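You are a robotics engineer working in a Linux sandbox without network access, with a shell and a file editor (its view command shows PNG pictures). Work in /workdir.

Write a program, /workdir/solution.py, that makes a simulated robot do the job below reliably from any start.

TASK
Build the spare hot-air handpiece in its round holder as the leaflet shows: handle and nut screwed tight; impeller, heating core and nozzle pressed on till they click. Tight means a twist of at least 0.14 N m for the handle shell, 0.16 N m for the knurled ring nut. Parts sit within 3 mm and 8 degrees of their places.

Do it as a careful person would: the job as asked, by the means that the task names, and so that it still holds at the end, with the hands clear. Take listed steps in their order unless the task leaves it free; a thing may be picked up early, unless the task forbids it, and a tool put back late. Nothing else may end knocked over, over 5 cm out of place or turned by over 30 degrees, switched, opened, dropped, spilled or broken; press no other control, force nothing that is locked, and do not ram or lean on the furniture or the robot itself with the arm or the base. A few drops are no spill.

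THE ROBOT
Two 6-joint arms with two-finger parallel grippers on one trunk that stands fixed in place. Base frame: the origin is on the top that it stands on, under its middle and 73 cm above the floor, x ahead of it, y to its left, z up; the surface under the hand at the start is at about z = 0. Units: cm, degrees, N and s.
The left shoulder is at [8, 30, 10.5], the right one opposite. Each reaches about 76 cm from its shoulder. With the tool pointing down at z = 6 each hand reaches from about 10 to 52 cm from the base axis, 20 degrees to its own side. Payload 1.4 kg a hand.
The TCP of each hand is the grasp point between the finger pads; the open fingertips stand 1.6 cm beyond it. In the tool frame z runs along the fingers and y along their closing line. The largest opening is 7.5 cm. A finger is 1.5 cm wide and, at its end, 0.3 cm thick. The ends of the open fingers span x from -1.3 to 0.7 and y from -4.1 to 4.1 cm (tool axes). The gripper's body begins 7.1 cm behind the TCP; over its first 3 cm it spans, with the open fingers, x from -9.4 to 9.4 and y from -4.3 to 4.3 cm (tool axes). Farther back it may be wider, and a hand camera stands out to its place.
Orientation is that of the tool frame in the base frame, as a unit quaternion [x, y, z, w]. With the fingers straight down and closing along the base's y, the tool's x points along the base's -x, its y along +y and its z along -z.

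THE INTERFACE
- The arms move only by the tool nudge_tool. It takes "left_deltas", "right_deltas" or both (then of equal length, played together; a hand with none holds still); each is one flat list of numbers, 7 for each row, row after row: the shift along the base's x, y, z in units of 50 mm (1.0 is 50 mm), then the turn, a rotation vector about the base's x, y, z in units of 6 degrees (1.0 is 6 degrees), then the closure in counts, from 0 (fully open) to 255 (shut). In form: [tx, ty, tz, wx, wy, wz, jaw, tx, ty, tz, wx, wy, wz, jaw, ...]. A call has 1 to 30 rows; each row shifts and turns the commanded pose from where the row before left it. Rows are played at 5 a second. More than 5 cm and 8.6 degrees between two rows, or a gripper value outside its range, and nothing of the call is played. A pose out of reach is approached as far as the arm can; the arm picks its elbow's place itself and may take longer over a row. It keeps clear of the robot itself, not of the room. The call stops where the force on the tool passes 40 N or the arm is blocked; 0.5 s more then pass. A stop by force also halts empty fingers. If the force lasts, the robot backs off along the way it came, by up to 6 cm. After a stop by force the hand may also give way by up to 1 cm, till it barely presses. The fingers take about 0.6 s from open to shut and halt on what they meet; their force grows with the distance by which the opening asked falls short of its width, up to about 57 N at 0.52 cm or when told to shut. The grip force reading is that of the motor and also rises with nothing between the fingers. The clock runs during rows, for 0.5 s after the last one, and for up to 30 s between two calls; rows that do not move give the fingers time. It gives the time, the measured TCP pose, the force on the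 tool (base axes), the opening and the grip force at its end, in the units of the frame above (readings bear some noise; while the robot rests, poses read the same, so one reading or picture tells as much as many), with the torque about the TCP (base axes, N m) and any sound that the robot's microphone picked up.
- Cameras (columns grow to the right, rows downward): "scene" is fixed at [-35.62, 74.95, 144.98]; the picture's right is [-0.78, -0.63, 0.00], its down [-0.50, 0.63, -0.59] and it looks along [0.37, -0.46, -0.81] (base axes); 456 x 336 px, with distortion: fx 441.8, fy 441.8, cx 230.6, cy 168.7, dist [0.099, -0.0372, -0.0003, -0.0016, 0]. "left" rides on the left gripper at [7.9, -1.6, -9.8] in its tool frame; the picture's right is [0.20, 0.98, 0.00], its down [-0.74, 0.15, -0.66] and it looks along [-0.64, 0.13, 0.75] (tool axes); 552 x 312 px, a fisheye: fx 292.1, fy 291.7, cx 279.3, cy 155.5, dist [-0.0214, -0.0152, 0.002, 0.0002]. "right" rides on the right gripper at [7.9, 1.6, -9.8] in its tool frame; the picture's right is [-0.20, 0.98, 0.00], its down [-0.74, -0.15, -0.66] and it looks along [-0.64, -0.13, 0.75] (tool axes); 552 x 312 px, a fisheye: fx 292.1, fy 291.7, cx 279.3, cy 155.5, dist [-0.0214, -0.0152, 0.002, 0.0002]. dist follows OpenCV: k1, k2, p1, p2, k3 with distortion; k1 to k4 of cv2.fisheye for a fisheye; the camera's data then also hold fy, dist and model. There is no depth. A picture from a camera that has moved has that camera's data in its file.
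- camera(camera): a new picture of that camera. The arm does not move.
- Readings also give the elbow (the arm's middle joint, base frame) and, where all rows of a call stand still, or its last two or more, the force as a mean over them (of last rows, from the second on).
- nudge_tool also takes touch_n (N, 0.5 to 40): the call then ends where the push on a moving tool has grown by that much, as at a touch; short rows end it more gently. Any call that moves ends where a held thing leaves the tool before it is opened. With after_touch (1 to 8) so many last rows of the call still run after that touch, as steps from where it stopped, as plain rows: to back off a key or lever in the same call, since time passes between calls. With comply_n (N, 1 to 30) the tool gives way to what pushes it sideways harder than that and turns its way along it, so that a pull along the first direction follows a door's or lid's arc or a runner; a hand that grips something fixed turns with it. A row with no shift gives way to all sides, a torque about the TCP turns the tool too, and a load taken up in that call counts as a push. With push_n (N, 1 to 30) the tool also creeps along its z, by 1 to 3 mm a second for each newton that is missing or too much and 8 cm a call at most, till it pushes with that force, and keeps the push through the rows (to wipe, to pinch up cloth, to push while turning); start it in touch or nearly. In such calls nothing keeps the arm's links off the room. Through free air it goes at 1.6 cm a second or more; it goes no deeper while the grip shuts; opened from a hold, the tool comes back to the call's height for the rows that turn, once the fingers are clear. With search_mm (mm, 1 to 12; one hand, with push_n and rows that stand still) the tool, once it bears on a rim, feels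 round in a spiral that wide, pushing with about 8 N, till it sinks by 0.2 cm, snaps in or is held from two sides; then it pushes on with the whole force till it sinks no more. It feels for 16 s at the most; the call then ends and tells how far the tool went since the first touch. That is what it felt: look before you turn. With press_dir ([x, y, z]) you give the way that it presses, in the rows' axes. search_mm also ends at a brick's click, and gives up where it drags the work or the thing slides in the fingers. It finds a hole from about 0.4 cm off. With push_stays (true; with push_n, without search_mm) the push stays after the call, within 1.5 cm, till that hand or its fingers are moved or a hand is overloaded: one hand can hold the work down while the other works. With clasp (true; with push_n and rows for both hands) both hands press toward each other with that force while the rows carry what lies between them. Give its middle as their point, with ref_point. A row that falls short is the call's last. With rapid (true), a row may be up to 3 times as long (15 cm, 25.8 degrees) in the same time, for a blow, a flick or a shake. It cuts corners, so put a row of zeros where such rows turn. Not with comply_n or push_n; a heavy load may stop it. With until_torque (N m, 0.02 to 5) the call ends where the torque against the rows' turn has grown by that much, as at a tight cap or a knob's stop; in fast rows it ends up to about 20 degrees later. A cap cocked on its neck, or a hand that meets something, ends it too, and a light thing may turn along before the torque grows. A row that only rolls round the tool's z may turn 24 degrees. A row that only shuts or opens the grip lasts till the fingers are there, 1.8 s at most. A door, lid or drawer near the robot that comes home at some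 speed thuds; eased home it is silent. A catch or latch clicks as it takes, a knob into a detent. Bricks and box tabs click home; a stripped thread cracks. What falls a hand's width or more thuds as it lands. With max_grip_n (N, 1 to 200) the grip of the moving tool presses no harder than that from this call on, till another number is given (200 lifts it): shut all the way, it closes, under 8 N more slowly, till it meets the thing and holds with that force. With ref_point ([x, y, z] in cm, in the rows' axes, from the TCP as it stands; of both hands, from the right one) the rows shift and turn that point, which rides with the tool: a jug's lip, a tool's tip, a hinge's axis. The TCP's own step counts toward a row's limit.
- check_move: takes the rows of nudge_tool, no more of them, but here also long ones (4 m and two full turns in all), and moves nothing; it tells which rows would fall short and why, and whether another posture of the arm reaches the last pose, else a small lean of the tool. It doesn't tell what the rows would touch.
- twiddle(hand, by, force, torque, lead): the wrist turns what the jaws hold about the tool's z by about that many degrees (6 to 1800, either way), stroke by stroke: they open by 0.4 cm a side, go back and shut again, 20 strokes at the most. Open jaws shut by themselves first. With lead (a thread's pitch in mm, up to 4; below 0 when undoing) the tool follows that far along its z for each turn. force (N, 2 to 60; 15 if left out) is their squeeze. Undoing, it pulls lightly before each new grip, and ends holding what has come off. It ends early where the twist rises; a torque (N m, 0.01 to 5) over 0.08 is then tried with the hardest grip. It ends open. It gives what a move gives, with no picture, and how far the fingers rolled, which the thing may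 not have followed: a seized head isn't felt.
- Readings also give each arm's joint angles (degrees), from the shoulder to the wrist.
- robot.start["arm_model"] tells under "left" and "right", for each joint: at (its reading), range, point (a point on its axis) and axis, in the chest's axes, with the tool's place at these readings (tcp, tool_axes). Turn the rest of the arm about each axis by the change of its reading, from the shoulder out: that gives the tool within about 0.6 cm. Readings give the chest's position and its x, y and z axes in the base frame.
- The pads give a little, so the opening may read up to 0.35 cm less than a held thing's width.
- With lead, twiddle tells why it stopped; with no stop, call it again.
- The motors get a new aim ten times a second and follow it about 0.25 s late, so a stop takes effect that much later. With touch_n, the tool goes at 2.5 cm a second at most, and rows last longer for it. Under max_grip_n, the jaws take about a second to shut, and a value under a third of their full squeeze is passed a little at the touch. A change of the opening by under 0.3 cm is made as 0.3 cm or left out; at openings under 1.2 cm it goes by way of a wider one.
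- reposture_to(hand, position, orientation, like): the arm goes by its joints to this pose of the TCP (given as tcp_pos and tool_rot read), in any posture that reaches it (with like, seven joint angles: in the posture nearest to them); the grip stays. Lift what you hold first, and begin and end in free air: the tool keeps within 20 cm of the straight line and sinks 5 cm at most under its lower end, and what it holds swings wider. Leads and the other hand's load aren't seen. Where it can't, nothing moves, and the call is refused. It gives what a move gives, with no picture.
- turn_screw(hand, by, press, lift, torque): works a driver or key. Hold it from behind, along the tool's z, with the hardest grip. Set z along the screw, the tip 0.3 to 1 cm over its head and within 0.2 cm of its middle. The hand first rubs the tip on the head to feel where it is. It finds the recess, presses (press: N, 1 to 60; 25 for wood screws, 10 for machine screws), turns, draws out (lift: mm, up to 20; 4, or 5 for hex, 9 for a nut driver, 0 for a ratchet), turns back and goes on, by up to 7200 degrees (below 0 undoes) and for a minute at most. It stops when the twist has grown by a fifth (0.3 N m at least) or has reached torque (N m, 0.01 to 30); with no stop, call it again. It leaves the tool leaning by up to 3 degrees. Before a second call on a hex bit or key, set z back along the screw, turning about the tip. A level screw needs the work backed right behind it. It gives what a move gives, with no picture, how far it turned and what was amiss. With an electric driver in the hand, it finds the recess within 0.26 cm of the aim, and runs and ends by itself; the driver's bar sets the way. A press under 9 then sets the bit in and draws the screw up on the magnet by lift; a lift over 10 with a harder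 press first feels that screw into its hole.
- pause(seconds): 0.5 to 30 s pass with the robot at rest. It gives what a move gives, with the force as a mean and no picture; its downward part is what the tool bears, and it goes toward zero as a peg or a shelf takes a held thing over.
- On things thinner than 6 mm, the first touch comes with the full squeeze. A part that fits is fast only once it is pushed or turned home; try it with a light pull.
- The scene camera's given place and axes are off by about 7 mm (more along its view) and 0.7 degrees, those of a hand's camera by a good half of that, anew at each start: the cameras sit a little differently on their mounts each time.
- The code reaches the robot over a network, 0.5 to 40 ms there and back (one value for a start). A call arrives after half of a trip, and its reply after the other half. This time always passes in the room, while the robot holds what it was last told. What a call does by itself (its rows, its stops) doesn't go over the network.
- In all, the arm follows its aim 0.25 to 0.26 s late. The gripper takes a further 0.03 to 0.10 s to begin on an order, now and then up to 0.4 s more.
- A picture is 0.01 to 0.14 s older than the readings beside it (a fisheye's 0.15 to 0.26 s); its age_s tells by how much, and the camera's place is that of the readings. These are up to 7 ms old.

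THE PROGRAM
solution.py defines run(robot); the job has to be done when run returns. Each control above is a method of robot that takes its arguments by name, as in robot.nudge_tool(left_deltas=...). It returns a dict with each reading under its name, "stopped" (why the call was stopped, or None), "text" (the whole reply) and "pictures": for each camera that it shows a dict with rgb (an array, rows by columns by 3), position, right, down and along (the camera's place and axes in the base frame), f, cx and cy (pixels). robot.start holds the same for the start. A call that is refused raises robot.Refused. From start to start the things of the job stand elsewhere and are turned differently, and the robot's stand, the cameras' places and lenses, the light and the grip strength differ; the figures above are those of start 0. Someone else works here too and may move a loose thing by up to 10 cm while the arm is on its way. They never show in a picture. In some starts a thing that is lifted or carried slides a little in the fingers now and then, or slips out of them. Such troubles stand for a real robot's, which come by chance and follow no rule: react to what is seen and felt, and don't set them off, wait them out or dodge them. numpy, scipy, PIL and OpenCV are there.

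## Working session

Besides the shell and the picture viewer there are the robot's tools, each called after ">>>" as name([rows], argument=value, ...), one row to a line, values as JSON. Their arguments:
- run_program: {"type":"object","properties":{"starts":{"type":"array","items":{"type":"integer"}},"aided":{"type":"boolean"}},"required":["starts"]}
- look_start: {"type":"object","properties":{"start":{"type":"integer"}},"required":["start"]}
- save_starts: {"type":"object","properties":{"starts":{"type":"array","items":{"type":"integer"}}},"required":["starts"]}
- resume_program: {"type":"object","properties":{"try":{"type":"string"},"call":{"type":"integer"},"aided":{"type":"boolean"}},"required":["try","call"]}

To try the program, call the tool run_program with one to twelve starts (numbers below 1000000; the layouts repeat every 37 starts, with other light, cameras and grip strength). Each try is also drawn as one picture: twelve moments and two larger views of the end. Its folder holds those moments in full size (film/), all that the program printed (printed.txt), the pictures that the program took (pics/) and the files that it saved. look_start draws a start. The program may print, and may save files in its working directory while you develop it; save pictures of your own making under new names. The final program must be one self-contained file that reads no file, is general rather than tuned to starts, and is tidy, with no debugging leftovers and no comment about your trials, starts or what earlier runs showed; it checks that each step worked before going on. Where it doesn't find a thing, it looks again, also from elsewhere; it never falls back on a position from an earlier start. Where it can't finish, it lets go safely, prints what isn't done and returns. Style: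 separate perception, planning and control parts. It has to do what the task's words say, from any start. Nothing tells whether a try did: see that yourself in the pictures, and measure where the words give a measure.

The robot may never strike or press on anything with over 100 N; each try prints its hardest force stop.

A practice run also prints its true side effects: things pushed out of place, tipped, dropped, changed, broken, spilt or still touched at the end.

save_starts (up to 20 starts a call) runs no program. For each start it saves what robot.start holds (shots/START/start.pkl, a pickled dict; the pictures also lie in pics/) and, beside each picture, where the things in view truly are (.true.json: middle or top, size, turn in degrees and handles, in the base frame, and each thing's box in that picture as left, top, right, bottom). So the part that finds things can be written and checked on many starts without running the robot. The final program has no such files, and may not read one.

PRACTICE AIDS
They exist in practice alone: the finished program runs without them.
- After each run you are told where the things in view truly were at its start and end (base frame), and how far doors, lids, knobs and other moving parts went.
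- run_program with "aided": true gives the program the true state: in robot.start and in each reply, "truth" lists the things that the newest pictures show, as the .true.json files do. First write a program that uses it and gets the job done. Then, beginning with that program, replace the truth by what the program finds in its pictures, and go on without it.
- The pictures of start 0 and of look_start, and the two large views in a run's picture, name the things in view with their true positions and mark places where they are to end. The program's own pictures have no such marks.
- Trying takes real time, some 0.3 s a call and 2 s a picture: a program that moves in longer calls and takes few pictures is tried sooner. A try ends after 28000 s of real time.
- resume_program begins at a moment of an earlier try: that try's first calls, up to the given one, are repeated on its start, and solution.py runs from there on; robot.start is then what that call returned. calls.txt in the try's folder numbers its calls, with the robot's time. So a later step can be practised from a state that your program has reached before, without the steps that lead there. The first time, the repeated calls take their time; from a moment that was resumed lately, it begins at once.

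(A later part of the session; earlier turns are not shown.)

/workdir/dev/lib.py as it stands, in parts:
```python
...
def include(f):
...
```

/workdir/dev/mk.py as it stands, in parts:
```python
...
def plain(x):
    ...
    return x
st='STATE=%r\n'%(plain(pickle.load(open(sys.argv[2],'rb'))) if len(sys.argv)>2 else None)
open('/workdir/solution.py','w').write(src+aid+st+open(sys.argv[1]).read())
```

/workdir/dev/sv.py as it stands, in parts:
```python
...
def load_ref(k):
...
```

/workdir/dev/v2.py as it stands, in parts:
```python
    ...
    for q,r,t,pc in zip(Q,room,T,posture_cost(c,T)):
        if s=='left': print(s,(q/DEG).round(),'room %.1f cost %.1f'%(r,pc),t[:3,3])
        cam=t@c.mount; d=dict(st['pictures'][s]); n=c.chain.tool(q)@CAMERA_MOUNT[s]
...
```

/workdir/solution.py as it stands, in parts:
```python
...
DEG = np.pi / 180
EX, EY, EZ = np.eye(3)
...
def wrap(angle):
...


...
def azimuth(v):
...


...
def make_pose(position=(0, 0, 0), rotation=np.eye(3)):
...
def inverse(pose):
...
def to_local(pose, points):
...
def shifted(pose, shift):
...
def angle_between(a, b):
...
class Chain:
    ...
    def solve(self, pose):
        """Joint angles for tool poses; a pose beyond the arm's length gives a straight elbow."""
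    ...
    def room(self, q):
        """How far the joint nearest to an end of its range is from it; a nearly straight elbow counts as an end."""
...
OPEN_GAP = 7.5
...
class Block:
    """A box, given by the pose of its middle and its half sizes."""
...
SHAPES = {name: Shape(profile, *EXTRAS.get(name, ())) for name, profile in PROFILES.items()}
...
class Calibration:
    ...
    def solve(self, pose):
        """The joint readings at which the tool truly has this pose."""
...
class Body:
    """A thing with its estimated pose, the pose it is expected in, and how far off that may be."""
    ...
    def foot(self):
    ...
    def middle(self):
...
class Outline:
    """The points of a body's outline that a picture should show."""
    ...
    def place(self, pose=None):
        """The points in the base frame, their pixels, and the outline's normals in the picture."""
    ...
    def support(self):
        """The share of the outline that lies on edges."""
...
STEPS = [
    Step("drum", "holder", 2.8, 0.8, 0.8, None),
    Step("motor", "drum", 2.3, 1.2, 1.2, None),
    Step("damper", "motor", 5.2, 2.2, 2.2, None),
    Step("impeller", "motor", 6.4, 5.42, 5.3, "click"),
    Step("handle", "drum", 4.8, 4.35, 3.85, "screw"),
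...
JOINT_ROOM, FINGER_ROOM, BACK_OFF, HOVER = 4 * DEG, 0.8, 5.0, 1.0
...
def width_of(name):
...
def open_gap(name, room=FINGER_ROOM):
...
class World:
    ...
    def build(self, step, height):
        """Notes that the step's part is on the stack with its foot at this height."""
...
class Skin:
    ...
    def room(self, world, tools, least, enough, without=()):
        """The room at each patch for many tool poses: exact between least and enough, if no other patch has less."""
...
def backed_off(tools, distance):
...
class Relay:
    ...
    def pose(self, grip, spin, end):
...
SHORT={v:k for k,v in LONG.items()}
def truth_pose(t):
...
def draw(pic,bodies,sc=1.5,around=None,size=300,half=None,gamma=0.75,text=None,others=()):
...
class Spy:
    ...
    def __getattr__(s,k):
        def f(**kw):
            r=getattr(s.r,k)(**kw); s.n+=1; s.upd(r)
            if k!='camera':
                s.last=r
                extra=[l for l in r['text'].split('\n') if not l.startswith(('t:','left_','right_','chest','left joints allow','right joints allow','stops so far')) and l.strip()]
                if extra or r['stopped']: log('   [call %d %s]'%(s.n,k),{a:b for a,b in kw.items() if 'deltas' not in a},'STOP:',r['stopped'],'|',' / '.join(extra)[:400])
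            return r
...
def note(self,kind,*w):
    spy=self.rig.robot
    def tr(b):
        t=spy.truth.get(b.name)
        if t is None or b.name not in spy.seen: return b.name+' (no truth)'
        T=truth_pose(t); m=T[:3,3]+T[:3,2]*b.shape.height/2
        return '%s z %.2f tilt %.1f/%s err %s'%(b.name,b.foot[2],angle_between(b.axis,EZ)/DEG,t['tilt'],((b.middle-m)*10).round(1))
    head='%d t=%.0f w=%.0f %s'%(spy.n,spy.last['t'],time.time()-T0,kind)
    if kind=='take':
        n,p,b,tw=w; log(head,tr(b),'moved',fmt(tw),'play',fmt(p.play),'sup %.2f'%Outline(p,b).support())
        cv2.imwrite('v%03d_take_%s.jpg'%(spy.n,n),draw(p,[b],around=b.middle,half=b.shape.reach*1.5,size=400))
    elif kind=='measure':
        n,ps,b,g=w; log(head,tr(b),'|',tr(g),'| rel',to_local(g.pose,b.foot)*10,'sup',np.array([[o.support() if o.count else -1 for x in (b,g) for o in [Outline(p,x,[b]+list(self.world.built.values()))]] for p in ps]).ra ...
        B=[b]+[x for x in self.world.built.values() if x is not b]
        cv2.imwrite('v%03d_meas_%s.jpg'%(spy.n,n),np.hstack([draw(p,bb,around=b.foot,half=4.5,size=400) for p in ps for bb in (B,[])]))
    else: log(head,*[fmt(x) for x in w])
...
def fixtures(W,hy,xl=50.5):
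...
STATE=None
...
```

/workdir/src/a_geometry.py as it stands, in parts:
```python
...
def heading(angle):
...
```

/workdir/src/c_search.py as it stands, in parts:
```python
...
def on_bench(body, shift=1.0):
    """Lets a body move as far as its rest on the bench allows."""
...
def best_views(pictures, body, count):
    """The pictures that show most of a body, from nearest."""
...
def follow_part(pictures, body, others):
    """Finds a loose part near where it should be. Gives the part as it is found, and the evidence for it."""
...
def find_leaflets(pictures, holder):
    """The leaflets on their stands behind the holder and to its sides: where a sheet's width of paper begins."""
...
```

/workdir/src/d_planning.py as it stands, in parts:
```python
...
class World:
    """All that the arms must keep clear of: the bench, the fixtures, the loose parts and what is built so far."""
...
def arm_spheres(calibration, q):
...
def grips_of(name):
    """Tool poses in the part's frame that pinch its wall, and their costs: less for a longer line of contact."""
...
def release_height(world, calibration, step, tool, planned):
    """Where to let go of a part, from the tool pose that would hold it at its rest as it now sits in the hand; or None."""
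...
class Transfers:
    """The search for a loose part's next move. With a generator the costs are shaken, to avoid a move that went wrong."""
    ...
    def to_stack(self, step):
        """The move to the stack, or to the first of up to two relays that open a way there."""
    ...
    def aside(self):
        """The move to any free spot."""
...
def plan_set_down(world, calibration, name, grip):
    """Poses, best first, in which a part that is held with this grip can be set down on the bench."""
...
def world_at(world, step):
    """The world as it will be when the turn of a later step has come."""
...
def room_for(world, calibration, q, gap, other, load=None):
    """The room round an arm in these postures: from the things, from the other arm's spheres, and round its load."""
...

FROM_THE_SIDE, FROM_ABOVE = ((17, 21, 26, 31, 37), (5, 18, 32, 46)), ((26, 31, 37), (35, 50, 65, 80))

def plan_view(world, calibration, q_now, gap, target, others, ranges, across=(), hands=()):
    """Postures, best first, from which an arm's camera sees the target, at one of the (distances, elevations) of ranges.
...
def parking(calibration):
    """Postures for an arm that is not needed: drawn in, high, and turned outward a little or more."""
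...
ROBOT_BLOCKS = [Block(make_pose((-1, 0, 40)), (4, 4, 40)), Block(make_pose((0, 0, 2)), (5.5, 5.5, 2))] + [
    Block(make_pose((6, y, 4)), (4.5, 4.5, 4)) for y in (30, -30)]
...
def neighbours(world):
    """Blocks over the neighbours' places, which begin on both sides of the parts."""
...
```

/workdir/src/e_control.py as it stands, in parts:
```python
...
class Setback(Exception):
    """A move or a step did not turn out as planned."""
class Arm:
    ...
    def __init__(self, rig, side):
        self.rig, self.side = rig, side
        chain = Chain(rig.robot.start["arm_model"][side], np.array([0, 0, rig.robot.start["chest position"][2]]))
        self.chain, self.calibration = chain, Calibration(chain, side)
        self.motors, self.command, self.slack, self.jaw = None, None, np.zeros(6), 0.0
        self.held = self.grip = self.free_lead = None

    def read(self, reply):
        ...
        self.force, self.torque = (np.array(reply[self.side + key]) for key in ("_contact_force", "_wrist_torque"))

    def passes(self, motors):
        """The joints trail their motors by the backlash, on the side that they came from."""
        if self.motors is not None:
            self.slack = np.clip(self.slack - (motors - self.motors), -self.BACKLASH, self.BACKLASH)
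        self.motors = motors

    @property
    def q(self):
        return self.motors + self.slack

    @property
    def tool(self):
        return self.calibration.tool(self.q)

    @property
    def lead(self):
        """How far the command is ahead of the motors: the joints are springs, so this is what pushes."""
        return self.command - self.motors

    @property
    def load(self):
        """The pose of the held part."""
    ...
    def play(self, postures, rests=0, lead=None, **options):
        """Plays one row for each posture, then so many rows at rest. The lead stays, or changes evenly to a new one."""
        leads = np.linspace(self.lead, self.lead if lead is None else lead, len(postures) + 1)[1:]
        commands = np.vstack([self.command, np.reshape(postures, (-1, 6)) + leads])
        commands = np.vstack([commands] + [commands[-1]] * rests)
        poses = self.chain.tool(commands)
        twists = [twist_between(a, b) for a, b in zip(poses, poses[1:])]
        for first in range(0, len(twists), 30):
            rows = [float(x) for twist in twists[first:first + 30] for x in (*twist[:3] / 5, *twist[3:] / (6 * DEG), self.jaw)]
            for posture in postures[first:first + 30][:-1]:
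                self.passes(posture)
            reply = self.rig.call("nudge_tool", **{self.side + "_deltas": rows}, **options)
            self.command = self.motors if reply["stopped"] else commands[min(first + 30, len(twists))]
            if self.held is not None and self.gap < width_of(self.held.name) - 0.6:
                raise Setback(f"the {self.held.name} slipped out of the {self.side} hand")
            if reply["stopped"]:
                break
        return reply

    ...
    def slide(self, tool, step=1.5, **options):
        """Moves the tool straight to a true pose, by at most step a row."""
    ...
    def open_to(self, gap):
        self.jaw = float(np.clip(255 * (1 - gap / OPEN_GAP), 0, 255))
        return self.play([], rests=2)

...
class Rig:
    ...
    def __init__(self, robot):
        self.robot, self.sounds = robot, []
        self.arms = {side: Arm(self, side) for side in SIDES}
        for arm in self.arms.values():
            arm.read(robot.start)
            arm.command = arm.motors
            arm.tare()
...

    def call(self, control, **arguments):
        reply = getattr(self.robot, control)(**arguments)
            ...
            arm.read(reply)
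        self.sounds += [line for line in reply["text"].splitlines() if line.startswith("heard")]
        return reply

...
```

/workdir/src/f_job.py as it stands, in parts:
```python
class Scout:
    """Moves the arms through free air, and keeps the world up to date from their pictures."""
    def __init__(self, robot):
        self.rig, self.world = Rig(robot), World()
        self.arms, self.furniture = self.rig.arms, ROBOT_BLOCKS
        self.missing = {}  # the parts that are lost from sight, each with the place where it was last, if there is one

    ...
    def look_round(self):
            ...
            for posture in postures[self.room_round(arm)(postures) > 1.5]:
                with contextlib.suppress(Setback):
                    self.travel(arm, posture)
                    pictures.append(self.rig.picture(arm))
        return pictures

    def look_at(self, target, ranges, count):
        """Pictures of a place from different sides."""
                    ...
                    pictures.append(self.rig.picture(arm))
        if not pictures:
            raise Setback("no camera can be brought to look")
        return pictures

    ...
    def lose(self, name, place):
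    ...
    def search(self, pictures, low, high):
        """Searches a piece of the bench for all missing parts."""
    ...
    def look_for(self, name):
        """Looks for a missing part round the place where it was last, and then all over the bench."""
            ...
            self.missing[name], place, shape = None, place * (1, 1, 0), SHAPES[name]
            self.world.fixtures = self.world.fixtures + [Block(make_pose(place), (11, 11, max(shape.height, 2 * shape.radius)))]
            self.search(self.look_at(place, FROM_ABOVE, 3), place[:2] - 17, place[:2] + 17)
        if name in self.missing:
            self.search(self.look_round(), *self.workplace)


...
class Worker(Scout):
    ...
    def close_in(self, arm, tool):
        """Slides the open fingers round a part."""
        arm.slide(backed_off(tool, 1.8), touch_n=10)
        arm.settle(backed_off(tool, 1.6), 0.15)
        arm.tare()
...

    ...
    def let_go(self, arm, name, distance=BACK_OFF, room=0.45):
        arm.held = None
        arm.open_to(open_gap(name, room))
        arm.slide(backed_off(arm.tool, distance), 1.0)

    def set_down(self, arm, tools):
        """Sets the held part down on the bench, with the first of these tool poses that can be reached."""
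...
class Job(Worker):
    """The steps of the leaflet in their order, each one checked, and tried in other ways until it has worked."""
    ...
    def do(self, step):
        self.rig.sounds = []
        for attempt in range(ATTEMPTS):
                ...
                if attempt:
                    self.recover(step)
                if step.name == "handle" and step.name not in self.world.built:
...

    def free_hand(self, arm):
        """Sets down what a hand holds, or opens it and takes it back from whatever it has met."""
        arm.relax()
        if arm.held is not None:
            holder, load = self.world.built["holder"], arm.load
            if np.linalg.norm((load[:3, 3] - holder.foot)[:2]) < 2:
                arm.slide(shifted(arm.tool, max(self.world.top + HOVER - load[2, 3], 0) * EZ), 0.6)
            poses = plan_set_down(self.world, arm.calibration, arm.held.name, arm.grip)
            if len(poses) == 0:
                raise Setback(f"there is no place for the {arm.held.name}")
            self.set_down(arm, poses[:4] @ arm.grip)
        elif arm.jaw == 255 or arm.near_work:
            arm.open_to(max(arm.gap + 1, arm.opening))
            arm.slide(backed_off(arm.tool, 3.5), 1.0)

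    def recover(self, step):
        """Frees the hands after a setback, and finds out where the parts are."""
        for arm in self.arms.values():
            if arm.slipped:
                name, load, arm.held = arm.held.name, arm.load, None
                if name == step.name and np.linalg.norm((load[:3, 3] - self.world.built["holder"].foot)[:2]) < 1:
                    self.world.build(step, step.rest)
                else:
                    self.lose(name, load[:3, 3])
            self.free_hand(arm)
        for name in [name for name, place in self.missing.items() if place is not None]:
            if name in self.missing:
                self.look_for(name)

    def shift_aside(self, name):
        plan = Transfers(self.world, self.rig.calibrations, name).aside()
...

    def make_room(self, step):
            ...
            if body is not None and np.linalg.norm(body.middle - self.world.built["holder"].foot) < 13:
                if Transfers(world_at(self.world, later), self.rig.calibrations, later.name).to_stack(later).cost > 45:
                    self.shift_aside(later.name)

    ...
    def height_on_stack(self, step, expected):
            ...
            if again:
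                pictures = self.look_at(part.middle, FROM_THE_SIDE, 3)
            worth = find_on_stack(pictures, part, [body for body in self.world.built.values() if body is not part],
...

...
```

```bash
cd /workdir; python - <<'E'
s=open('src/e_control.py').read()
s=s.replace('''        self.motors, self.command, self.slack, self.jaw = None, None, np.zeros(6), 0.0
        self.held = self.grip = self.free_lead = None
''','''        self.motors, self.command, self.free_lead, self.slack = None, None, None, np.zeros(6)
        self.jaw, self.opening = 0.0, OPEN_GAP
        self.held, self.grip, self.engaged = None, None, False  # engaged: the fingers are round a part, or on their way there
''')
s=s.replace('''    @property
    def push(self):''','''    @property
    def slipped(self):
        return self.held is not None and self.gap < width_of(self.held.name) - 0.6

    @property
    def push(self):''')
s=s.replace("if self.held is not None and self.gap < width_of(self.held.name) - 0.6:\n                raise","if self.slipped:\n                raise")
s=s.replace('''        self.jaw = float(np.clip(255 * (1 - gap / OPEN_GAP), 0, 255))
''','''        self.opening, self.jaw = gap, float(np.clip(255 * (1 - gap / OPEN_GAP), 0, 255))
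''')
s=s.replace('''        self.robot, self.sounds = robot, []
''','''        self.robot, self.clicked = robot, False
''').replace('''        self.sounds += [line for line in reply["text"].splitlines() if line.startswith("heard")]
''','''        heard = " ".join(line for line in reply["text"].splitlines() if line.startswith("heard"))
        self.clicked |= "snap" in heard or "click" in heard
''')
open('src/e_control.py','w').write(s)

s=open('src/f_job.py').read()
s=s.replace("self.rig.sounds = []","self.rig.clicked = False")
s=s.replace('''        """Slides the open fingers round a part."""
''','''        """Slides the open fingers round a part."""
        arm.engaged = True
''')
s=s.replace('''        arm.held = None
        arm.open_to(open_gap(name, room))
        arm.slide(backed_off(arm.tool, distance), 1.0)
''','''        self.withdraw(arm, open_gap(name, room), distance)

    def withdraw(self, arm, gap, distance):
        arm.held, arm.engaged = None, False
        arm.open_to(gap)
        with contextlib.suppress(Setback):
            for part in (0.6, 0.4):
                arm.slide(backed_off(arm.tool, part * distance), 1.0)
''').replace('''        with contextlib.suppress(Setback):
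            for part in (0.6, 0.4):
                arm.slide(backed_off(arm.tool, part * distance), 1.0)
''','''        reachable = [tool for share in (1, 0.7, 0.4) for tool in [backed_off(arm.tool, share * distance)]
                     if arm.chain.room(arm.calibration.solve(tool)) > DEG]
        arm.slide(reachable[0] if reachable else shifted(arm.tool, EZ), 1.0)
''')
a=s.index('    def free_hand'); b=s.index('    def shift_aside')
s=s[:a]+'''    def free_hand(self, arm):
        """Sets down what a hand holds, or opens it and takes it back from whatever it has met."""
        off_axis = np.inf if arm.held is None else np.linalg.norm((arm.load[:3, 3] - self.world.built["holder"].foot)[:2])
        if arm.slipped:
            name, arm.held, step = arm.held.name, None, STEPS[len(self.done)]
            if name == step.name and off_axis < 1:
                self.world.build(step, step.rest)
            else:
                self.lose(name, arm.load[:3, 3])
        if arm.held is not None:
            if off_axis < 2:
                arm.slide(shifted(arm.tool, max(self.world.top + HOVER - arm.load[2, 3], 0) * EZ), 0.6)
            poses = plan_set_down(self.world, arm.calibration, arm.held.name, arm.grip)
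            if len(poses) == 0:
                raise Setback(f"there is no place for the {arm.held.name}")
            self.set_down(arm, poses[:4] @ arm.grip)
        elif arm.engaged:
            self.withdraw(arm, arm.opening, 3.5)

    def recover(self):
        """Frees the hands after a setback, and finds out where the parts are."""
        for arm in self.arms.values():
            self.free_hand(arm)
        for name in [name for name, place in self.missing.items() if place is not None]:
            if name in self.missing:
                self.look_for(name)

'''+s[b:]
s=s.replace("self.recover(step)","self.recover()")
s=s.replace('''            self.world.fixtures = self.world.fixtures + [Block(make_pose(place), (11, 11, max(shape.height, 2 * shape.radius)))]
            self.search(self.look_at(place, FROM_ABOVE, 3), place[:2] - 17, place[:2] + 17)
''','''            self.world.fixtures.append(Block(make_pose(place), (11, 11, max(shape.height, 2 * shape.radius))))
            pictures = self.look_at(place, FROM_ABOVE, 3)
            self.world.fixtures.pop()
            if pictures:
                self.search(pictures, place[:2] - 17, place[:2] + 17)
''').replace('''        if not pictures:
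            raise Setback("no camera can be brought to look")
''','').replace("pictures = self.look_at(part.middle, FROM_THE_SIDE, 3)","pictures = self.look_at(part.middle, FROM_THE_SIDE, 3) or pictures")
open('src/f_job.py','w').write(s)
E
cat > dev/aid.py <<'E'

import pickle, time, traceback
np.set_printoptions(precision=2,suppress=True,linewidth=250)
#LIB
T0=time.time()
LOG=open('log.txt','w')
def log(*a):
    print(*a,file=LOG,flush=True)
def fmt(x):
    if isinstance(x,np.ndarray) and x.shape==(6,): return str((x*np.r_[[10]*3,[1/DEG]*3]).round(1))
    if isinstance(x,float): return '%.2f'%x
    return str(x)
class Spy:
    def __init__(s,robot): s.r=robot; s.start=robot.start; s.Refused=robot.Refused; s.truth={}; s.n=0; s.job=None; s.last=robot.start; s.when={}; s.upd(robot.start)
    def upd(s,r):
        for t in r.get('truth') or []:
            n=SHORT.get(t['name'],t['name']); o=s.truth.get(n); s.truth[n]=t
            if s.job and o and n in SHAPES and n in s.job.world.loose:
                d=np.subtract(t['centre'],o['centre'])
                if np.linalg.norm(d)>0.35 and np.linalg.norm(s.job.world.loose[n].middle-t['centre'])>0.35+(n=='drum'): log('%d t=%.0f TRUTH-MOVED'%(s.n,s.last['t']),n,o['centre'],'->',t['centre'],'tilt',o['tilt'],t['tilt'],'last seen call',s.when.get(n))
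            s.when[n]=s.n
        if r.get('truth') is not None: s.seen=[SHORT.get(t['name']) for t in r['truth']]
        elif not hasattr(s,'seen'): s.seen=[]
    def __getattr__(s,k):
        def f(**kw):
            r=getattr(s.r,k)(**kw); s.n+=1; s.upd(r)
            if k!='camera':
                s.last=r
                extra=[l for l in r['text'].split('\n') if not l.startswith(('t:','left_','right_','chest','left joints allow','right joints allow','stops so far')) and l.strip()]
                if extra or r['stopped']: log('   [call %d t=%.0f]'%(s.n,r['t']),{a:b for a,b in kw.items() if 'deltas' not in a},'STOP' if r['stopped'] else '','|',' / '.join(extra)[:300])
            return r
        return f
def pack(p):
    return dict(rgb=cv2.imencode('.png',p.rgb)[1],focal=p.focal,centre=p.centre,lens=p.lens,q=p.q,play=p.play,gap=p.gap,side=p.calibration.side,other=p.other_arm[1:])
def snapshot(job,name,**more):
    st=dict(loose={n:b.pose for n,b in job.world.loose.items()},built={n:b.pose for n,b in job.world.built.items()},
      arms={s:(a.calibration.values,a.jaw,a.slack,a.held and a.held.name,a.grip,a.engaged,a.opening,a.q) for s,a in job.arms.items()},fix=[(f.pose,f.half) for f in job.furniture],
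      missing=job.missing,done=job.done,clicked=bool(job.rig.clicked),call=job.rig.robot.n,model=job.rig.robot.start['arm_model'],chest=job.rig.robot.start['chest position'],truth=job.rig.robot.truth,**more)
    pickle.dump(st,open('s%04d_%s.pkl'%(job.rig.robot.n,name),'wb'))
def note(self,kind,*w):
    try: note2(self,kind,*w)
    except Exception: log('note failed',traceback.format_exc())
def note2(self,kind,*w):
    spy=self.rig.robot; spy.job=self
    def tr(b):
        t=spy.truth.get(b.name)
        if t is None: return '%s z %.2f tilt %.1f'%(b.name,b.foot[2],angle_between(b.axis,EZ)/DEG)
        T=truth_pose(t); m=T[:3,3]+T[:3,2]*b.shape.height/2
        return '%s z %.2f tilt %.1f/%s err %s%s'%(b.name,b.foot[2],angle_between(b.axis,EZ)/DEG,t['tilt'],((b.middle-m)*10).round(1),' yaw %.0f'%(wrap(azimuth(b.pose[:3,0])-azimuth(T[:3,0]))/DEG) if b.name=='drum' else '')
    head='%d t=%.0f w=%.0f %s'%(spy.n,spy.last['t'],time.time()-T0,kind)
    if kind=='take':
        n,p,b,tw,worth=w; log(head,tr(b),'moved',fmt(tw),'worth %.2f'%worth)
        cv2.imwrite('v%04d_take_%s.jpg'%(spy.n,n),draw(p,[b],around=b.middle,half=b.shape.reach*1.5,size=400))
        snapshot(self,'take_'+n,pics=[pack(p)],body=(n,b.pose))
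    elif kind in('gone','found'):
        b,ps=w; log(head,tr(b),b.middle)
        cv2.imwrite('v%04d_%s_%s.jpg'%(spy.n,kind,b.name),np.hstack([draw(p,[b],around=b.middle,half=b.shape.reach*2.5,size=300) for p in best_views(ps,b,4)]))
        snapshot(self,kind+'_'+b.name,pics=[pack(p) for p in ps],body=(b.name,b.pose))
    elif kind in('measure','HEIGHT'):
        n,ps,b=w[:3]; g=w[3] if kind=='measure' else b.parent
        log(head,tr(b),'| rel',(to_local(g.pose,b.foot)*10)[:2].round(1),'sup',np.array([[o.support() if o.count else -1 for x in (b,g) for o in [Outline(p,x,[b]+list(self.world.built.values()))]] for p in ps]).ravel(),'play',(np.array([np.linalg.norm(p.play[3:]) for p in ps])/DEG).round(1),*(['exp %.2f worth %.2f'%w[3:]] if kind=='HEIGHT' else []))
        B=[b]+[x for x in self.world.built.values() if x is not b]
        cv2.imwrite('v%04d_%s_%s.jpg'%(spy.n,kind[:4],n),np.hstack([draw(p,bb,around=b.foot,half=4.5,size=360) for p in ps[:2] for bb in (B,[])]))
        snapshot(self,kind[:4]+'_'+n,pics=[pack(p) for p in ps],body=(n,b.pose))
    elif kind=='survey':
        log(head,'holder',self.world.built['holder'].foot,'missing',list(self.missing),'furniture',len(self.furniture)); log('   ',' | '.join(tr(b) for b in self.world.loose.values()))
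        snapshot(self,'survey',pics=[pack(p) for p in w[0]])
    elif kind=='PLAN':
        n,p=w
        log(head,n,'cost %.1f'%p.cost,p.side,*([] if p.side is None else ['early',p.early,'skew %.0f'%(p.skew/DEG),'from',self.world.loose[n].middle.round(0),'tool',(self.world.loose[n].pose@p.grip)[:3,2],'->',(p.goal@p.grip)[:3,2],'to',p.goal[:3,3].round(0)]))
    elif kind=='done':
        log(head,w[0].name); snapshot(self,'done_'+w[0].name)
    elif kind=='SETBACK':
        log(head,w[0],'@',[f.name for f in traceback.extract_tb(w[0].__traceback__)][1:]); snapshot(self,'setback')
    else: log(head,*[fmt(x) for x in w])
Scout.note=note
def load_state(job,st):
    job.world.loose={n:on_bench(Body(n,np.array(p))) for n,p in st['loose'].items()}
    job.world.built={}
    for n,p in st['built'].items():
        b=Body(n,np.array(p))
        if n=='holder': job.world.built[n]=on_bench(b)
        else: job.world.build([s for s in STEPS if s.name==n][0],b.foot[2])
    job.furniture=[Block(np.array(p),h) for p,h in st['fix']]; job.world.fixtures=job.furniture+neighbours(job.world)
    job.missing={n:None if p is None else np.array(p) for n,p in st['missing'].items()}; job.done=list(st['done']); job.rig.clicked=st['clicked']
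    for s,(v,jaw,slack,held,grip,engaged,opening,q) in st['arms'].items():
        a=job.arms[s]; a.calibration.values=np.array(v); a.jaw=jaw; a.slack=np.array(slack); a.engaged=engaged; a.opening=opening
        if held: a.grip=np.array(grip); a.held=Body(held,a.tool@inverse(a.grip))
E
cat > dev/full.py <<'E'
def run(robot):
    job=Job(Spy(robot))
    try:
        if STATE:
            load_state(job,STATE); job.survey=lambda: job.recover()
            do=job.do; done=list(job.done); job.done=[]
            job.do=lambda step: None if step.name in done else do(step)
        job.run()
    except Exception:
        log('CRASH',traceback.format_exc()); snapshot(job,'crash')
    log('END',job.done[-1:],len(job.done),'t=%.0f w=%.0f'%(job.rig.robot.last['t'],time.time()-T0))
E
python - <<'E'
s=open('/workdir/dev/mk.py').read()
s=s.replace("st='STATE=%r\\n'%(plain(pickle.load(open(sys.argv[2],'rb'))) if len(sys.argv)>2 else None)","st='STATE=%r\\n'%(plain({k:v for k,v in pickle.load(open(sys.argv[2],'rb')).items() if k not in('pics','model','truth')}) if len(sys.argv)>2 else None)")
open('/workdir/dev/mk.py','w').write(s)
E
python dev/mk.py dev/full.py && mkdir -p /tmp/x && cd /tmp/x && python -c "
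exec(open('/workdir/solution.py').read())
print(len(open('/workdir/solution.py').readlines()))"; python -m pyflakes /workdir/solution.py 2>&1 | head
```

```text
2571
python3.13: No module named pyflakes
```

```bash
cd /workdir; export OMP_NUM_THREADS=1 OPENBLAS_NUM_THREADS=1; cat > dev/t11.py <<'E'
exec(open('/workdir/dev/lib.py').read()); include('sv.py')
import time
for k in (1,10):
    cal,pics,B=load_ref(k); W=World(); W.built['holder']=B.pop('holder'); W.loose=B
    W.fixtures=ROBOT_BLOCKS+find_leaflets(pics,W.built['holder'])+neighbours(W)
    t=time.time()
    for n,b in B.items():
        v=best_views(pics,b,1); nb,w=follow_part(v,b,[o for o in W.bodies if o is not b]); 
        fake=Body(n,shifted(b.pose,np.array([0,0,0.])+(heading(np.array(2.))*6)))
        print(n,'%.2f %.2f'%(w,follow_part(best_views(pics,fake,1),fake,[o for o in W.bodies if o is not b])[1]),(nb.middle-b.middle)[:2]*10,end='; ')
    print('\nfollow',time.time()-t); t=time.time()
    c=cal['left']; far=arm_spheres(cal['right'],parking(cal['right'])[0]); print(parking(c)/DEG,room_for(W,c,parking(c),7.5,far))
    q=parking(c)[0]; ac=[]
    for i in range(3):
        Q=plan_view(W,c,q,7.5,B['drum'].middle*(1,1,0),far,FROM_ABOVE,ac); 
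        if not len(Q): print('none'); break
        q=Q[0]; eye=(c.tool(q)@c.mount)[:3,3]; ac.append(B['drum'].middle-eye); print(len(Q),eye,B['drum'].middle)
    print('view',time.time()-t); t=time.time()
    for n in ('nozzle','handle','trim'):
        g=grips_of(n)[0][3]; P=plan_set_down(W,c,n,g); print(n,len(P),P[:1,:3,2:].ravel())
    print('setdown',time.time()-t); t=time.time()
    for s in STEPS[5:]:
        b=W.loose[s.name]; d=np.linalg.norm(b.middle-W.built['holder'].foot)
        if d<13:
            p=Transfers(world_at(W,s),cal,s.name).to_stack(s); print(s.name,d,p.cost,time.time()-t)
            if p.cost>45: print('aside',Transfers(W,cal,s.name).aside().cost)
            else: print(release_height(world_at(W,s),cal[p.side],s,p.goal@p.grip,p.early or 0),p.early)
E
python dev/t11.py 2>&1 | cut -c1-900
```

```text
drum 0.64 -0.29 [0.15 0.04]; motor 0.54 0.04 [0.62 0.49]; damper 0.65 -0.23 [-0.01  0.02]; sleeve 0.63 -0.34 [-0.04 -0.04]; trim 0.68 -0.33 [0.02 0.17]; mica 0.73 -0.36 [-0.01  0.06]; barrel 0.86 0.12 [0.03 0.01]; insulator 0.87 -0.29 [-0.    0.02]; guard 0.83 -0.10 [-0.03  0.07]; impeller 0.87 -0.18 [0.07 0.02]; handle 0.57 -0.23 [-0.24 -0.02]; core 0.69 -0.30 [-0.02 -0.2 ]; nut 0.74 -0.32 [ 0.01 -0.01]; nozzle 0.69 -0.21 [-0.11  0.07]; 
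follow 1.177555799484253
[[ 21.24 -22.79  14.88 -16.71  -0.06   1.55]
 [ 52.43 -22.11  14.38 -17.06  -0.19   0.32]
 [ 82.89 -21.15  13.6  -17.57  -0.19  -0.18]] [3.5 3.5 3.5]
60 [17.55 15.04 14.91] [23.06 -5.54  2.01]
60 [  4.62 -16.19  14.91] [23.06 -5.54  2.01]
60 [27.42 -6.7  25.6 ] [23.06 -5.54  2.01]
view 0.4132072925567627
nozzle 34 [-0.45 26.82  0.78 28.57 -0.45  1.98]
handle 43 [-0.5  19.24  0.86  2.39 -0.14  3.26]
trim 0 []
setdown 0.17044830322265625
core 12.015945959310534 10.044911455409746 0.722740888595581
0 0.0
mica 8.986171282806133 0.3985835987861759 1.2972314357757568
0 0.0
insulator 11.417667964126995 6.405376169421128 1.526867389678955
0 0.0
drum 0.64 -0.39 [ 0.34 -0.07]; motor 0.50 0.02 [-0.17  0.21]; damper 0.68 -0.20 [ 0.07 -0.08]; sleeve 0.59 -0.28 [-0.05  0.07]; trim 0.68 -0.24 [-0.12  0.03]; mica 0.69 -0.31 [-0.29 -0.07]; barrel 0.66 -0.30 [0.24 0.04]; insulator 0.80 -0.34 [ 0.13 -0.07]; guard 0.73 -0.29 [-0.01 -0.05]; impeller 0.81 -0.14 [-0.02  0.05]; handle 0.51 -0.17 [ 0.08 -0.04]; core 0.56 -0.24 [0.41 0.22]; nut 0.67 -0.37 [0.16 0.07]; nozzle 0.56 -0.16 [0.2  0.09]; 
follow 1.0256984233856201
[[ 18.4  -19.26  13.57 -14.37   1.43  -0.68]
 [ 47.03 -19.96  13.83 -14.15   2.44   0.39]
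 [ 76.3  -21.04  14.15 -13.85   3.05   0.93]] [3.5 3.5 3.5]
60 [19.84  3.33 14.91] [  9.19 -15.11   2.  ]
60 [  5.28 -17.37  25.61] [  9.19 -15.11   2.  ]
60 [27.63 -4.46 14.91] [  9.19 -15.11   2.  ]
view 0.2845761775970459
nozzle 37 [-0.45 28.81 -0.78 21.44 -0.45  1.98]
handle 0 []
trim 0 []
setdown 0.02880859375
trim 12.607056699433702 3.425154815018804 0.3390822410583496
0 0.0
core 7.955921342617166 24.82920676486888 2.8690686225891113
0 None
mica 7.85238674112446 0.4286936422024903 3.3122386932373047
0 0.0
```

```bash
cd /workdir; sed -i 's/((26, 31, 37), (35, 50, 65, 80))/((30, 36, 42), (48, 62, 78))/' src/d_planning.py; sed -i 's/to_stack(later).cost > 45/to_stack(later).cost > 2 * RELAY_COST + 4/' src/f_job.py; python dev/mk.py dev/full.py
```

```text
(no output)
```

>>> run_program(starts=[0,1,2,4,5,7], aided=true)

```text
start 0: the program ran to its end; ended at 1175 s after 828 calls; force stops 0; side effects: none; picture: runs/030_start0/film.png
truly, at the start (base frame, cm): blower drum middle [13.0, 15.9, 2.0], turned 21.0 degrees; blower motor middle [29.8, 1.2, 2.6], turned -61.0 degrees; yellow damper ring middle [24.5, 24.3, 1.4], turned -28.0 degrees; blue grip sleeve middle [21.4, 15.4, 2.5], turned -143.0 degrees; red trim ring middle [36.3, 26.1, 0.6], turned -143.0 degrees; mica sleeve middle [19.6, -37.4, 2.5], turned -176.0 degrees; steel barrel middle [20.9, -7.7, 3.7], turned 54.0 degrees; orange insulating ring middle [25.5, -13.9, 0.4], turned -173.0 degrees; perforated heat guard middle [44.6, -15.0, 1.6], turned -43.0 degrees; white impeller middle [40.2, 18.6, 0.7], turned 34.0 degrees; handle shell middle [40.7, -2.6, 2.3], turned -96.0 degrees; ceramic heating core middle [20.0, -1.5, 0.9], turned 19.0 degrees; knurled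 ring nut middle [36.8, -19.7, 1.4], turned -105.0 degrees; brass nozzle middle [16.8, -18.9, 1.1], turned 75.0 degrees; scrap tray middle [26.5, -46.5, 0.9], turned -90.0 degrees; leaflet middle [49.4, -57.0, 13.3], turned -90.0 degrees
truly, at the end (base frame, cm): blower drum middle [18.1, -45.2, 2.0], turned 124.0 degrees; blower motor middle [17.4, -45.3, 3.2], turned 152.0 degrees; yellow damper ring middle [24.5, 24.3, 1.4], turned -28.0 degrees; blue grip sleeve middle [21.4, 15.4, 2.5], turned -143.0 degrees; red trim ring middle [36.3, 26.1, 0.6], turned -143.0 degrees; mica sleeve middle [19.6, -37.4, 2.5], turned -176.0 degrees; steel barrel middle [20.9, -7.7, 3.7], turned 54.0 degrees; orange insulating ring middle [25.5, -13.9, 0.4], turned -173.0 degrees; perforated heat guard middle [44.6, -15.0, 1.6], turned -43.0 degrees; white impeller middle [40.2, 18.6, 0.7], turned 34.0 degrees; handle shell middle [40.7, -2.6, 2.3], turned -96.0 degrees; ceramic heating core middle [20.0, -1.5, 0.9], turned 19.0 degrees; knurled ring nut middle [36.8, -19.7, 1.4], turned -105.0 degrees; brass nozzle middle [16.8, -18.9, 1.1], turned 75.0 degrees; scrap tray middle [26.5, -46.5, 0.9], turned -90.0 degrees; new blue charging board middle [23.0, -57.5, 1.8], turned -90.0 degrees
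Trying again, as the motor is not on the stack.
Trying again, as a part is not where it was.
Trying again, as a part is not where it was.
Trying again, as a part is not where it was.
Trying again, as a part is not where it was.
Trying again, as a part is not where it was.
Trying again, as a part is not where it was.
Trying again, as a part is not where it was.
Trying again, as a part is not where it was.
Stopped, as the motor could not be fitted. Not done: motor, damper, impeller, handle, sleeve, trim, core, mica, barrel, insulator, nut, guard, nozzle

start 1: the program ran to its end; ended at 1250 s after 834 calls; force stops 0; side effects: none; picture: runs/030_start1/film.png
truly, at the start (base frame, cm): blower drum middle [22.8, -4.5, 2.0], turned -167.0 degrees; blower motor middle [20.3, 18.9, 2.6], turned 133.0 degrees; yellow damper ring middle [35.9, 35.8, 1.4], turned -161.0 degrees; blue grip sleeve middle [39.1, 26.5, 2.5], turned 19.0 degrees; red trim ring middle [46.1, 10.6, 0.6], turned -169.0 degrees; mica sleeve middle [28.7, 11.5, 2.5], turned 84.0 degrees; steel barrel middle [34.4, -15.0, 3.7], turned -25.0 degrees; orange insulating ring middle [34.9, -7.2, 0.4], turned -152.0 degrees; perforated heat guard middle [12.8, -12.2, 1.6], turned 102.0 degrees; white impeller middle [40.9, -7.0, 0.7], turned -80.0 degrees; handle shell middle [20.6, 8.2, 2.3], turned -29.0 degrees; ceramic heating core middle [40.9, 13.0, 0.9], turned 89.0 degrees; knurled ring nut middle [42.1, -16.1, 1.4], turned 54.0 degrees; brass nozzle middle [20.9, -18.0, 1.1], turned 23.0 degrees; scrap tray middle [26.5, -36.5, 0.9], turned -90.0 degrees; leaflet middle [49.4, -47.0, 13.3], turned -90.0 degrees
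truly, at the end (base frame, cm): blower drum middle [7.6, 6.5, 2.0], turned -81.0 degrees; blower motor middle [8.6, 6.7, 3.0], turned 114.0 degrees; yellow damper ring middle [35.9, 35.8, 1.4], turned -161.0 degrees; blue grip sleeve middle [39.1, 26.5, 2.5], turned 19.0 degrees; red trim ring middle [46.1, 10.6, 0.6], turned -169.0 degrees; mica sleeve middle [28.7, 11.5, 2.5], turned 84.0 degrees; steel barrel middle [34.4, -15.0, 3.7], turned -25.0 degrees; orange insulating ring middle [34.9, -7.2, 0.4], turned -152.0 degrees; perforated heat guard middle [12.8, -12.2, 1.6], turned 102.0 degrees; white impeller middle [40.9, -7.0, 0.7], turned -80.0 degrees; handle shell middle [20.6, 8.2, 2.3], turned -29.0 degrees; ceramic heating core middle [40.9, 13.0, 0.9], turned 89.0 degrees; knurled ring nut middle [42.1, -16.1, 1.4], turned 54.0 degrees; brass nozzle middle [20.9, -18.0, 1.1], turned 23.0 degrees; scrap tray middle [26.5, -36.5, 0.9], turned -90.0 degrees; new blue charging board middle [23.0, -47.5, 1.8], turned -90.0 degrees
Trying again, as the motor is not on the stack.
Trying again, as a part is not where it was.
Trying again, as a part is not where it was.
Trying again, as a part is not where it was.
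Trying again, as a part is not where it was.
Trying again, as a part is not where it was.
Trying again, as a part is not where it was.
Trying again, as a part is not where it was.
Trying again, as a part is not where it was.
Stopped, as the motor could not be fitted. Not done: motor, damper, impeller, handle, sleeve, trim, core, mica, barrel, insulator, nut, guard, nozzle

start 2: the program ran to its end; ended at 1334 s after 990 calls; force stops 0; side effects: none; picture: runs/030_start2/film.png
truly, at the start (base frame, cm): blower drum middle [45.0, 26.5, 2.0], turned 13.0 degrees; blower motor middle [42.3, 35.3, 2.6], turned 116.0 degrees; yellow damper ring middle [34.3, 44.8, 1.4], turned -46.0 degrees; blue grip sleeve middle [41.2, 56.2, 2.5], turned -21.0 degrees; red trim ring middle [13.1, 49.0, 0.6], turned 153.0 degrees; steel barrel middle [7.7, 12.2, 3.7], turned -74.0 degrees; orange insulating ring middle [20.4, 23.6, 0.4], turned 160.0 degrees; perforated heat guard middle [15.4, 9.4, 1.6], turned -160.0 degrees; white impeller middle [36.7, 32.6, 0.7], turned -72.0 degrees; handle shell middle [24.6, 47.1, 2.3], turned 89.0 degrees; ceramic heating core middle [29.5, 35.7, 0.9], turned -27.0 degrees; knurled ring nut middle [28.2, -3.1, 1.4], turned -15.0 degrees; brass nozzle middle [36.9, 11.5, 1.1], turned -160.0 degrees; leaflet middle [49.4, -27.0, 13.3], turned -90.0 degrees; new blue charging board middle [23.0, -27.5, 1.8], turned -90.0 degrees; white rest block middle [23.0, -27.5, 0.7], turned -90.0 degrees
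truly, at the end (base frame, cm): blower drum middle [32.0, 24.0, 2.8], turned -91.0 degrees; blue grip sleeve middle [33.1, 24.0, 10.9], turned -65.0 degrees; red trim ring middle [33.1, 24.0, 14.0], turned 49.0 degrees; steel barrel middle [33.1, 24.0, 19.7], turned 46.0 degrees; perforated heat guard middle [33.1, 24.0, 19.3], turned -71.0 degrees; handle shell middle [33.1, 24.0, 10.4], turned 13.0 degrees; knurled ring nut middle [33.1, 24.0, 16.3], turned 44.0 degrees; brass nozzle middle [33.2, 24.0, 24.1], turned 27.0 degrees; orange back cover middle [19.5, -37.5, 3.4], turned -90.0 degrees; new blue charging board middle [23.0, -27.5, 1.8], turned -90.0 degrees; white rest block middle [23.0, -27.5, 0.7], turned -90.0 degrees; leaflet middle [49.4, -27.0, 13.3], turned -90.0 degrees; scrap tray middle [26.5, -16.5, 0.9], turned -90.0 degrees; green round cell middle [24.2, -59.6, 3.7], turned -90.0 degrees; green round cell middle [19.8, -59.6, 3.7], turned -90.0 degrees; wooden cell block middle [22.0, -64.0, 0.8], turned -90.0 degrees
Trying again, as the handle has shifted.
Trying again, as the nozzle has shifted.

start 4: the program ran to its end; ended at 1209 s after 973 calls; force stops 0; side effects: none; picture: runs/030_start4/film.png
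truly, at the start (base frame, cm): blower drum middle [14.3, 51.2, 2.0], turned 18.0 degrees; blower motor middle [27.1, 48.3, 2.6], turned -64.0 degrees; yellow damper ring middle [25.2, 61.1, 1.4], turned 21.0 degrees; blue grip sleeve middle [16.3, 60.6, 2.5], turned 62.0 degrees; red trim ring middle [16.3, 40.0, 0.6], turned -54.0 degrees; mica sleeve middle [15.5, 21.5, 2.5], turned -162.0 degrees; steel barrel middle [29.9, 20.3, 3.7], turned 112.0 degrees; orange insulating ring middle [12.5, 4.2, 0.4], turned 148.0 degrees; perforated heat guard middle [23.3, 35.4, 1.6], turned 95.0 degrees; white impeller middle [41.0, 62.8, 0.7], turned 84.0 degrees; handle shell middle [42.4, 44.1, 6.6], turned -104.0 degrees; ceramic heating core middle [24.6, 27.9, 0.9], turned -133.0 degrees; knurled ring nut middle [43.0, 35.4, 1.4], turned 121.0 degrees; brass nozzle middle [29.6, 8.8, 1.1], turned -96.0 degrees; leaflet middle [49.6, -17.1, 13.3], turned -89.0 degrees; orange back cover middle [19.5, -27.5, 3.4], turned -90.0 degrees
truly, at the end (base frame, cm): blower drum middle [6.2, 65.2, 2.0], turned -95.0 degrees; blower motor middle [6.9, 65.5, 3.2], turned -117.0 degrees; yellow damper ring middle [25.2, 61.1, 1.4], turned 21.0 degrees; blue grip sleeve middle [16.3, 60.6, 2.5], turned 62.0 degrees; red trim ring middle [16.3, 40.0, 0.6], turned -54.0 degrees; mica sleeve middle [15.5, 21.5, 2.5], turned -162.0 degrees; steel barrel middle [26.0, 17.9, 3.7], turned 97.0 degrees; orange insulating ring middle [12.5, 4.2, 0.4], turned 148.0 degrees; perforated heat guard middle [23.3, 35.4, 1.6], turned 95.0 degrees; white impeller middle [41.0, 62.8, 0.7], turned 84.0 degrees; handle shell middle [42.4, 44.1, 6.6], turned -104.0 degrees; ceramic heating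 core middle [24.6, 27.9, 0.9], turned -133.0 degrees; knurled ring nut middle [20.0, 11.8, 1.4], turned 76.0 degrees; brass nozzle middle [30.0, 7.8, 1.1], turned -75.0 degrees; orange back cover middle [19.5, -27.5, 3.4], turned -90.0 degrees; green round cell middle [24.2, -49.6, 3.7], turned -90.0 degrees
Trying again, as the motor is not on the stack.
Trying again, as there is no way to bring the motor to the stack.
Trying again, as there is no way to bring the motor to the stack.
Trying again, as there is no way to bring the motor to the stack.
Trying again, as there is no way to bring the motor to the stack.
Trying again, as the nozzle slipped out of the right hand.
Trying again, as there is no way to bring the motor to the stack.
Trying again, as there is no way to bring the motor to the stack.
Trying again, as there is no way to bring the motor to the stack.
Stopped, as the motor could not be fitted. Not done: motor, damper, impeller, handle, sleeve, trim, core, mica, barrel, insulator, nut, guard, nozzle

start 5: the program ran to its end; ended at 956 s after 688 calls; force stops 0; side effects: none; picture: runs/030_start5/film.png
truly, at the start (base frame, cm): blower drum middle [58.9, 30.3, 2.0], turned 138.0 degrees; blower motor middle [23.6, 34.4, 2.6], turned 151.0 degrees; yellow damper ring middle [21.2, -1.2, 1.4], turned 39.0 degrees; blue grip sleeve middle [43.0, 28.6, 2.5], turned 50.0 degrees; red trim ring middle [31.6, -9.7, 0.6], turned -94.0 degrees; mica sleeve middle [41.8, -11.1, 2.5], turned -69.0 degrees; steel barrel middle [20.4, -25.4, 3.7], turned 91.0 degrees; orange insulating ring middle [34.7, -15.9, 0.4], turned -127.0 degrees; perforated heat guard middle [19.6, 14.4, 1.6], turned -166.0 degrees; white impeller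 middle [42.3, 8.3, 0.7], turned -28.0 degrees; handle shell middle [28.0, 21.2, 2.3], turned -86.0 degrees; ceramic heating core middle [24.2, -18.9, 0.9], turned -168.0 degrees; knurled ring nut middle [23.9, -10.0, 1.4], turned 152.0 degrees; brass nozzle middle [35.4, -24.1, 1.1], turned -5.0 degrees; scrap tray middle [26.5, -36.5, 0.9], turned -90.0 degrees; leaflet middle [49.4, -47.0, 13.3], turned -90.0 degrees
truly, at the end (base frame, cm): blower drum middle [52.3, 29.5, 2.2], turned 47.0 degrees; blower motor middle [23.6, 34.4, 2.6], turned 151.0 degrees; yellow damper ring middle [21.2, -1.2, 1.4], turned 39.0 degrees; blue grip sleeve middle [43.0, 28.6, 2.5], turned 50.0 degrees; red trim ring middle [31.6, -9.7, 0.6], turned -94.0 degrees; mica sleeve middle [41.8, -11.1, 2.5], turned -69.0 degrees; steel barrel middle [20.4, -25.4, 3.7], turned 91.0 degrees; orange insulating ring middle [34.7, -15.9, 0.4], turned -127.0 degrees; perforated heat guard middle [19.6, 14.4, 1.6], turned -166.0 degrees; white impeller middle [42.3, 8.3, 0.7], turned -28.0 degrees; handle shell middle [28.0, 21.2, 2.3], turned -86.0 degrees; ceramic heating core middle [24.2, -18.9, 0.9], turned -168.0 degrees; knurled ring nut middle [23.9, -10.0, 1.4], turned 152.0 degrees; brass nozzle middle [35.4, -24.1, 1.1], turned -5.0 degrees; scrap tray middle [26.5, -36.5, 0.9], turned -90.0 degrees; new blue charging board middle [23.0, -47.5, 1.8], turned -90.0 degrees
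Trying again, as the drum slipped out of the left hand.
Trying again, as the drum was not found.
Trying again, as the drum was not found.
Trying again, as the drum was not found.
Trying again, as the drum was not found.
Trying again, as the drum was not found.
Trying again, as the drum was not found.
Trying again, as the drum was not found.
Trying again, as the drum was not found.
Stopped, as the drum could not be fitted. Not done: drum, motor, damper, impeller, handle, sleeve, trim, core, mica, barrel, insulator, nut, guard, nozzle

start 7: the program ran to its end; ended at 1296 s after 924 calls; force stops 0; side effects: none; picture: runs/030_start7/film.png
truly, at the start (base frame, cm): blower drum middle [56.3, 55.0, 2.0], turned -126.0 degrees; blower motor middle [15.2, 49.5, 2.6], turned -162.0 degrees; yellow damper ring middle [18.6, 63.3, 1.4], turned 72.0 degrees; blue grip sleeve middle [26.4, 39.4, 2.5], turned -43.0 degrees; red trim ring middle [33.8, 35.1, 0.6], turned -84.0 degrees; mica sleeve middle [13.4, 28.0, 2.5], turned -1.0 degrees; steel barrel middle [6.3, 9.0, 3.7], turned 102.0 degrees; orange insulating ring middle [38.6, -1.8, 0.4], turned -70.0 degrees; perforated heat guard middle [29.7, 2.0, 1.6], turned 37.0 degrees; white impeller middle [35.1, 58.6, 0.7], turned -118.0 degrees; handle shell middle [29.5, 49.9, 2.3], turned -142.0 degrees; ceramic heating core middle [10.6, 0.8, 0.9], turned -140.0 degrees; knurled ring nut middle [26.2, 14.8, 1.4], turned 179.0 degrees; brass nozzle middle [22.6, 29.6, 1.1], turned 22.0 degrees; leaflet middle [49.4, -27.0, 13.3], turned -90.0 degrees; new blue charging board middle [23.0, -27.5, 1.8], turned -90.0 degrees
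truly, at the end (base frame, cm): blower drum middle [40.6, 27.2, 2.2], turned -66.0 degrees; blower motor middle [33.0, 23.9, 3.4], turned 43.0 degrees; yellow damper ring middle [32.9, 24.0, 2.2], turned -17.0 degrees; blue grip sleeve middle [26.4, 39.4, 2.5], turned -43.0 degrees; red trim ring middle [33.8, 35.1, 0.6], turned -84.0 degrees; mica sleeve middle [13.4, 28.0, 2.5], turned -1.0 degrees; steel barrel middle [6.3, 9.0, 3.7], turned 102.0 degrees; orange insulating ring middle [38.6, -1.8, 0.4], turned -70.0 degrees; perforated heat guard middle [29.7, 2.0, 1.6], turned 37.0 degrees; white impeller middle [35.1, 58.6, 0.7], turned -118.0 degrees; handle shell middle [29.5, 49.9, 2.3], turned -142.0 degrees; ceramic heating core middle [10.6, 0.8, 0.9], turned -140.0 degrees; knurled ring nut middle [26.2, 14.8, 1.4], turned 179.0 degrees; brass nozzle middle [22.6, 29.6, 1.1], turned 22.0 degrees; orange back cover middle [19.5, -37.5, 3.4], turned -90.0 degrees; new blue charging board middle [23.0, -27.5, 1.8], turned -90.0 degrees
Trying again, as the motor is not on the stack.
Trying again, as the damper is not on the stack.
Trying again, as the damper was not found.
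Trying again, as the damper was not found.
Trying again, as the damper was not found.
Trying again, as the damper was not found.
Trying again, as the damper was not found.
Trying again, as the damper was not found.
Trying again, as the damper was not found.
Trying again, as the damper was not found.
Stopped, as the damper could not be fitted. Not done: damper, impeller, handle, sleeve, trim, core, mica, barrel, insulator, nut, guard, nozzle
```

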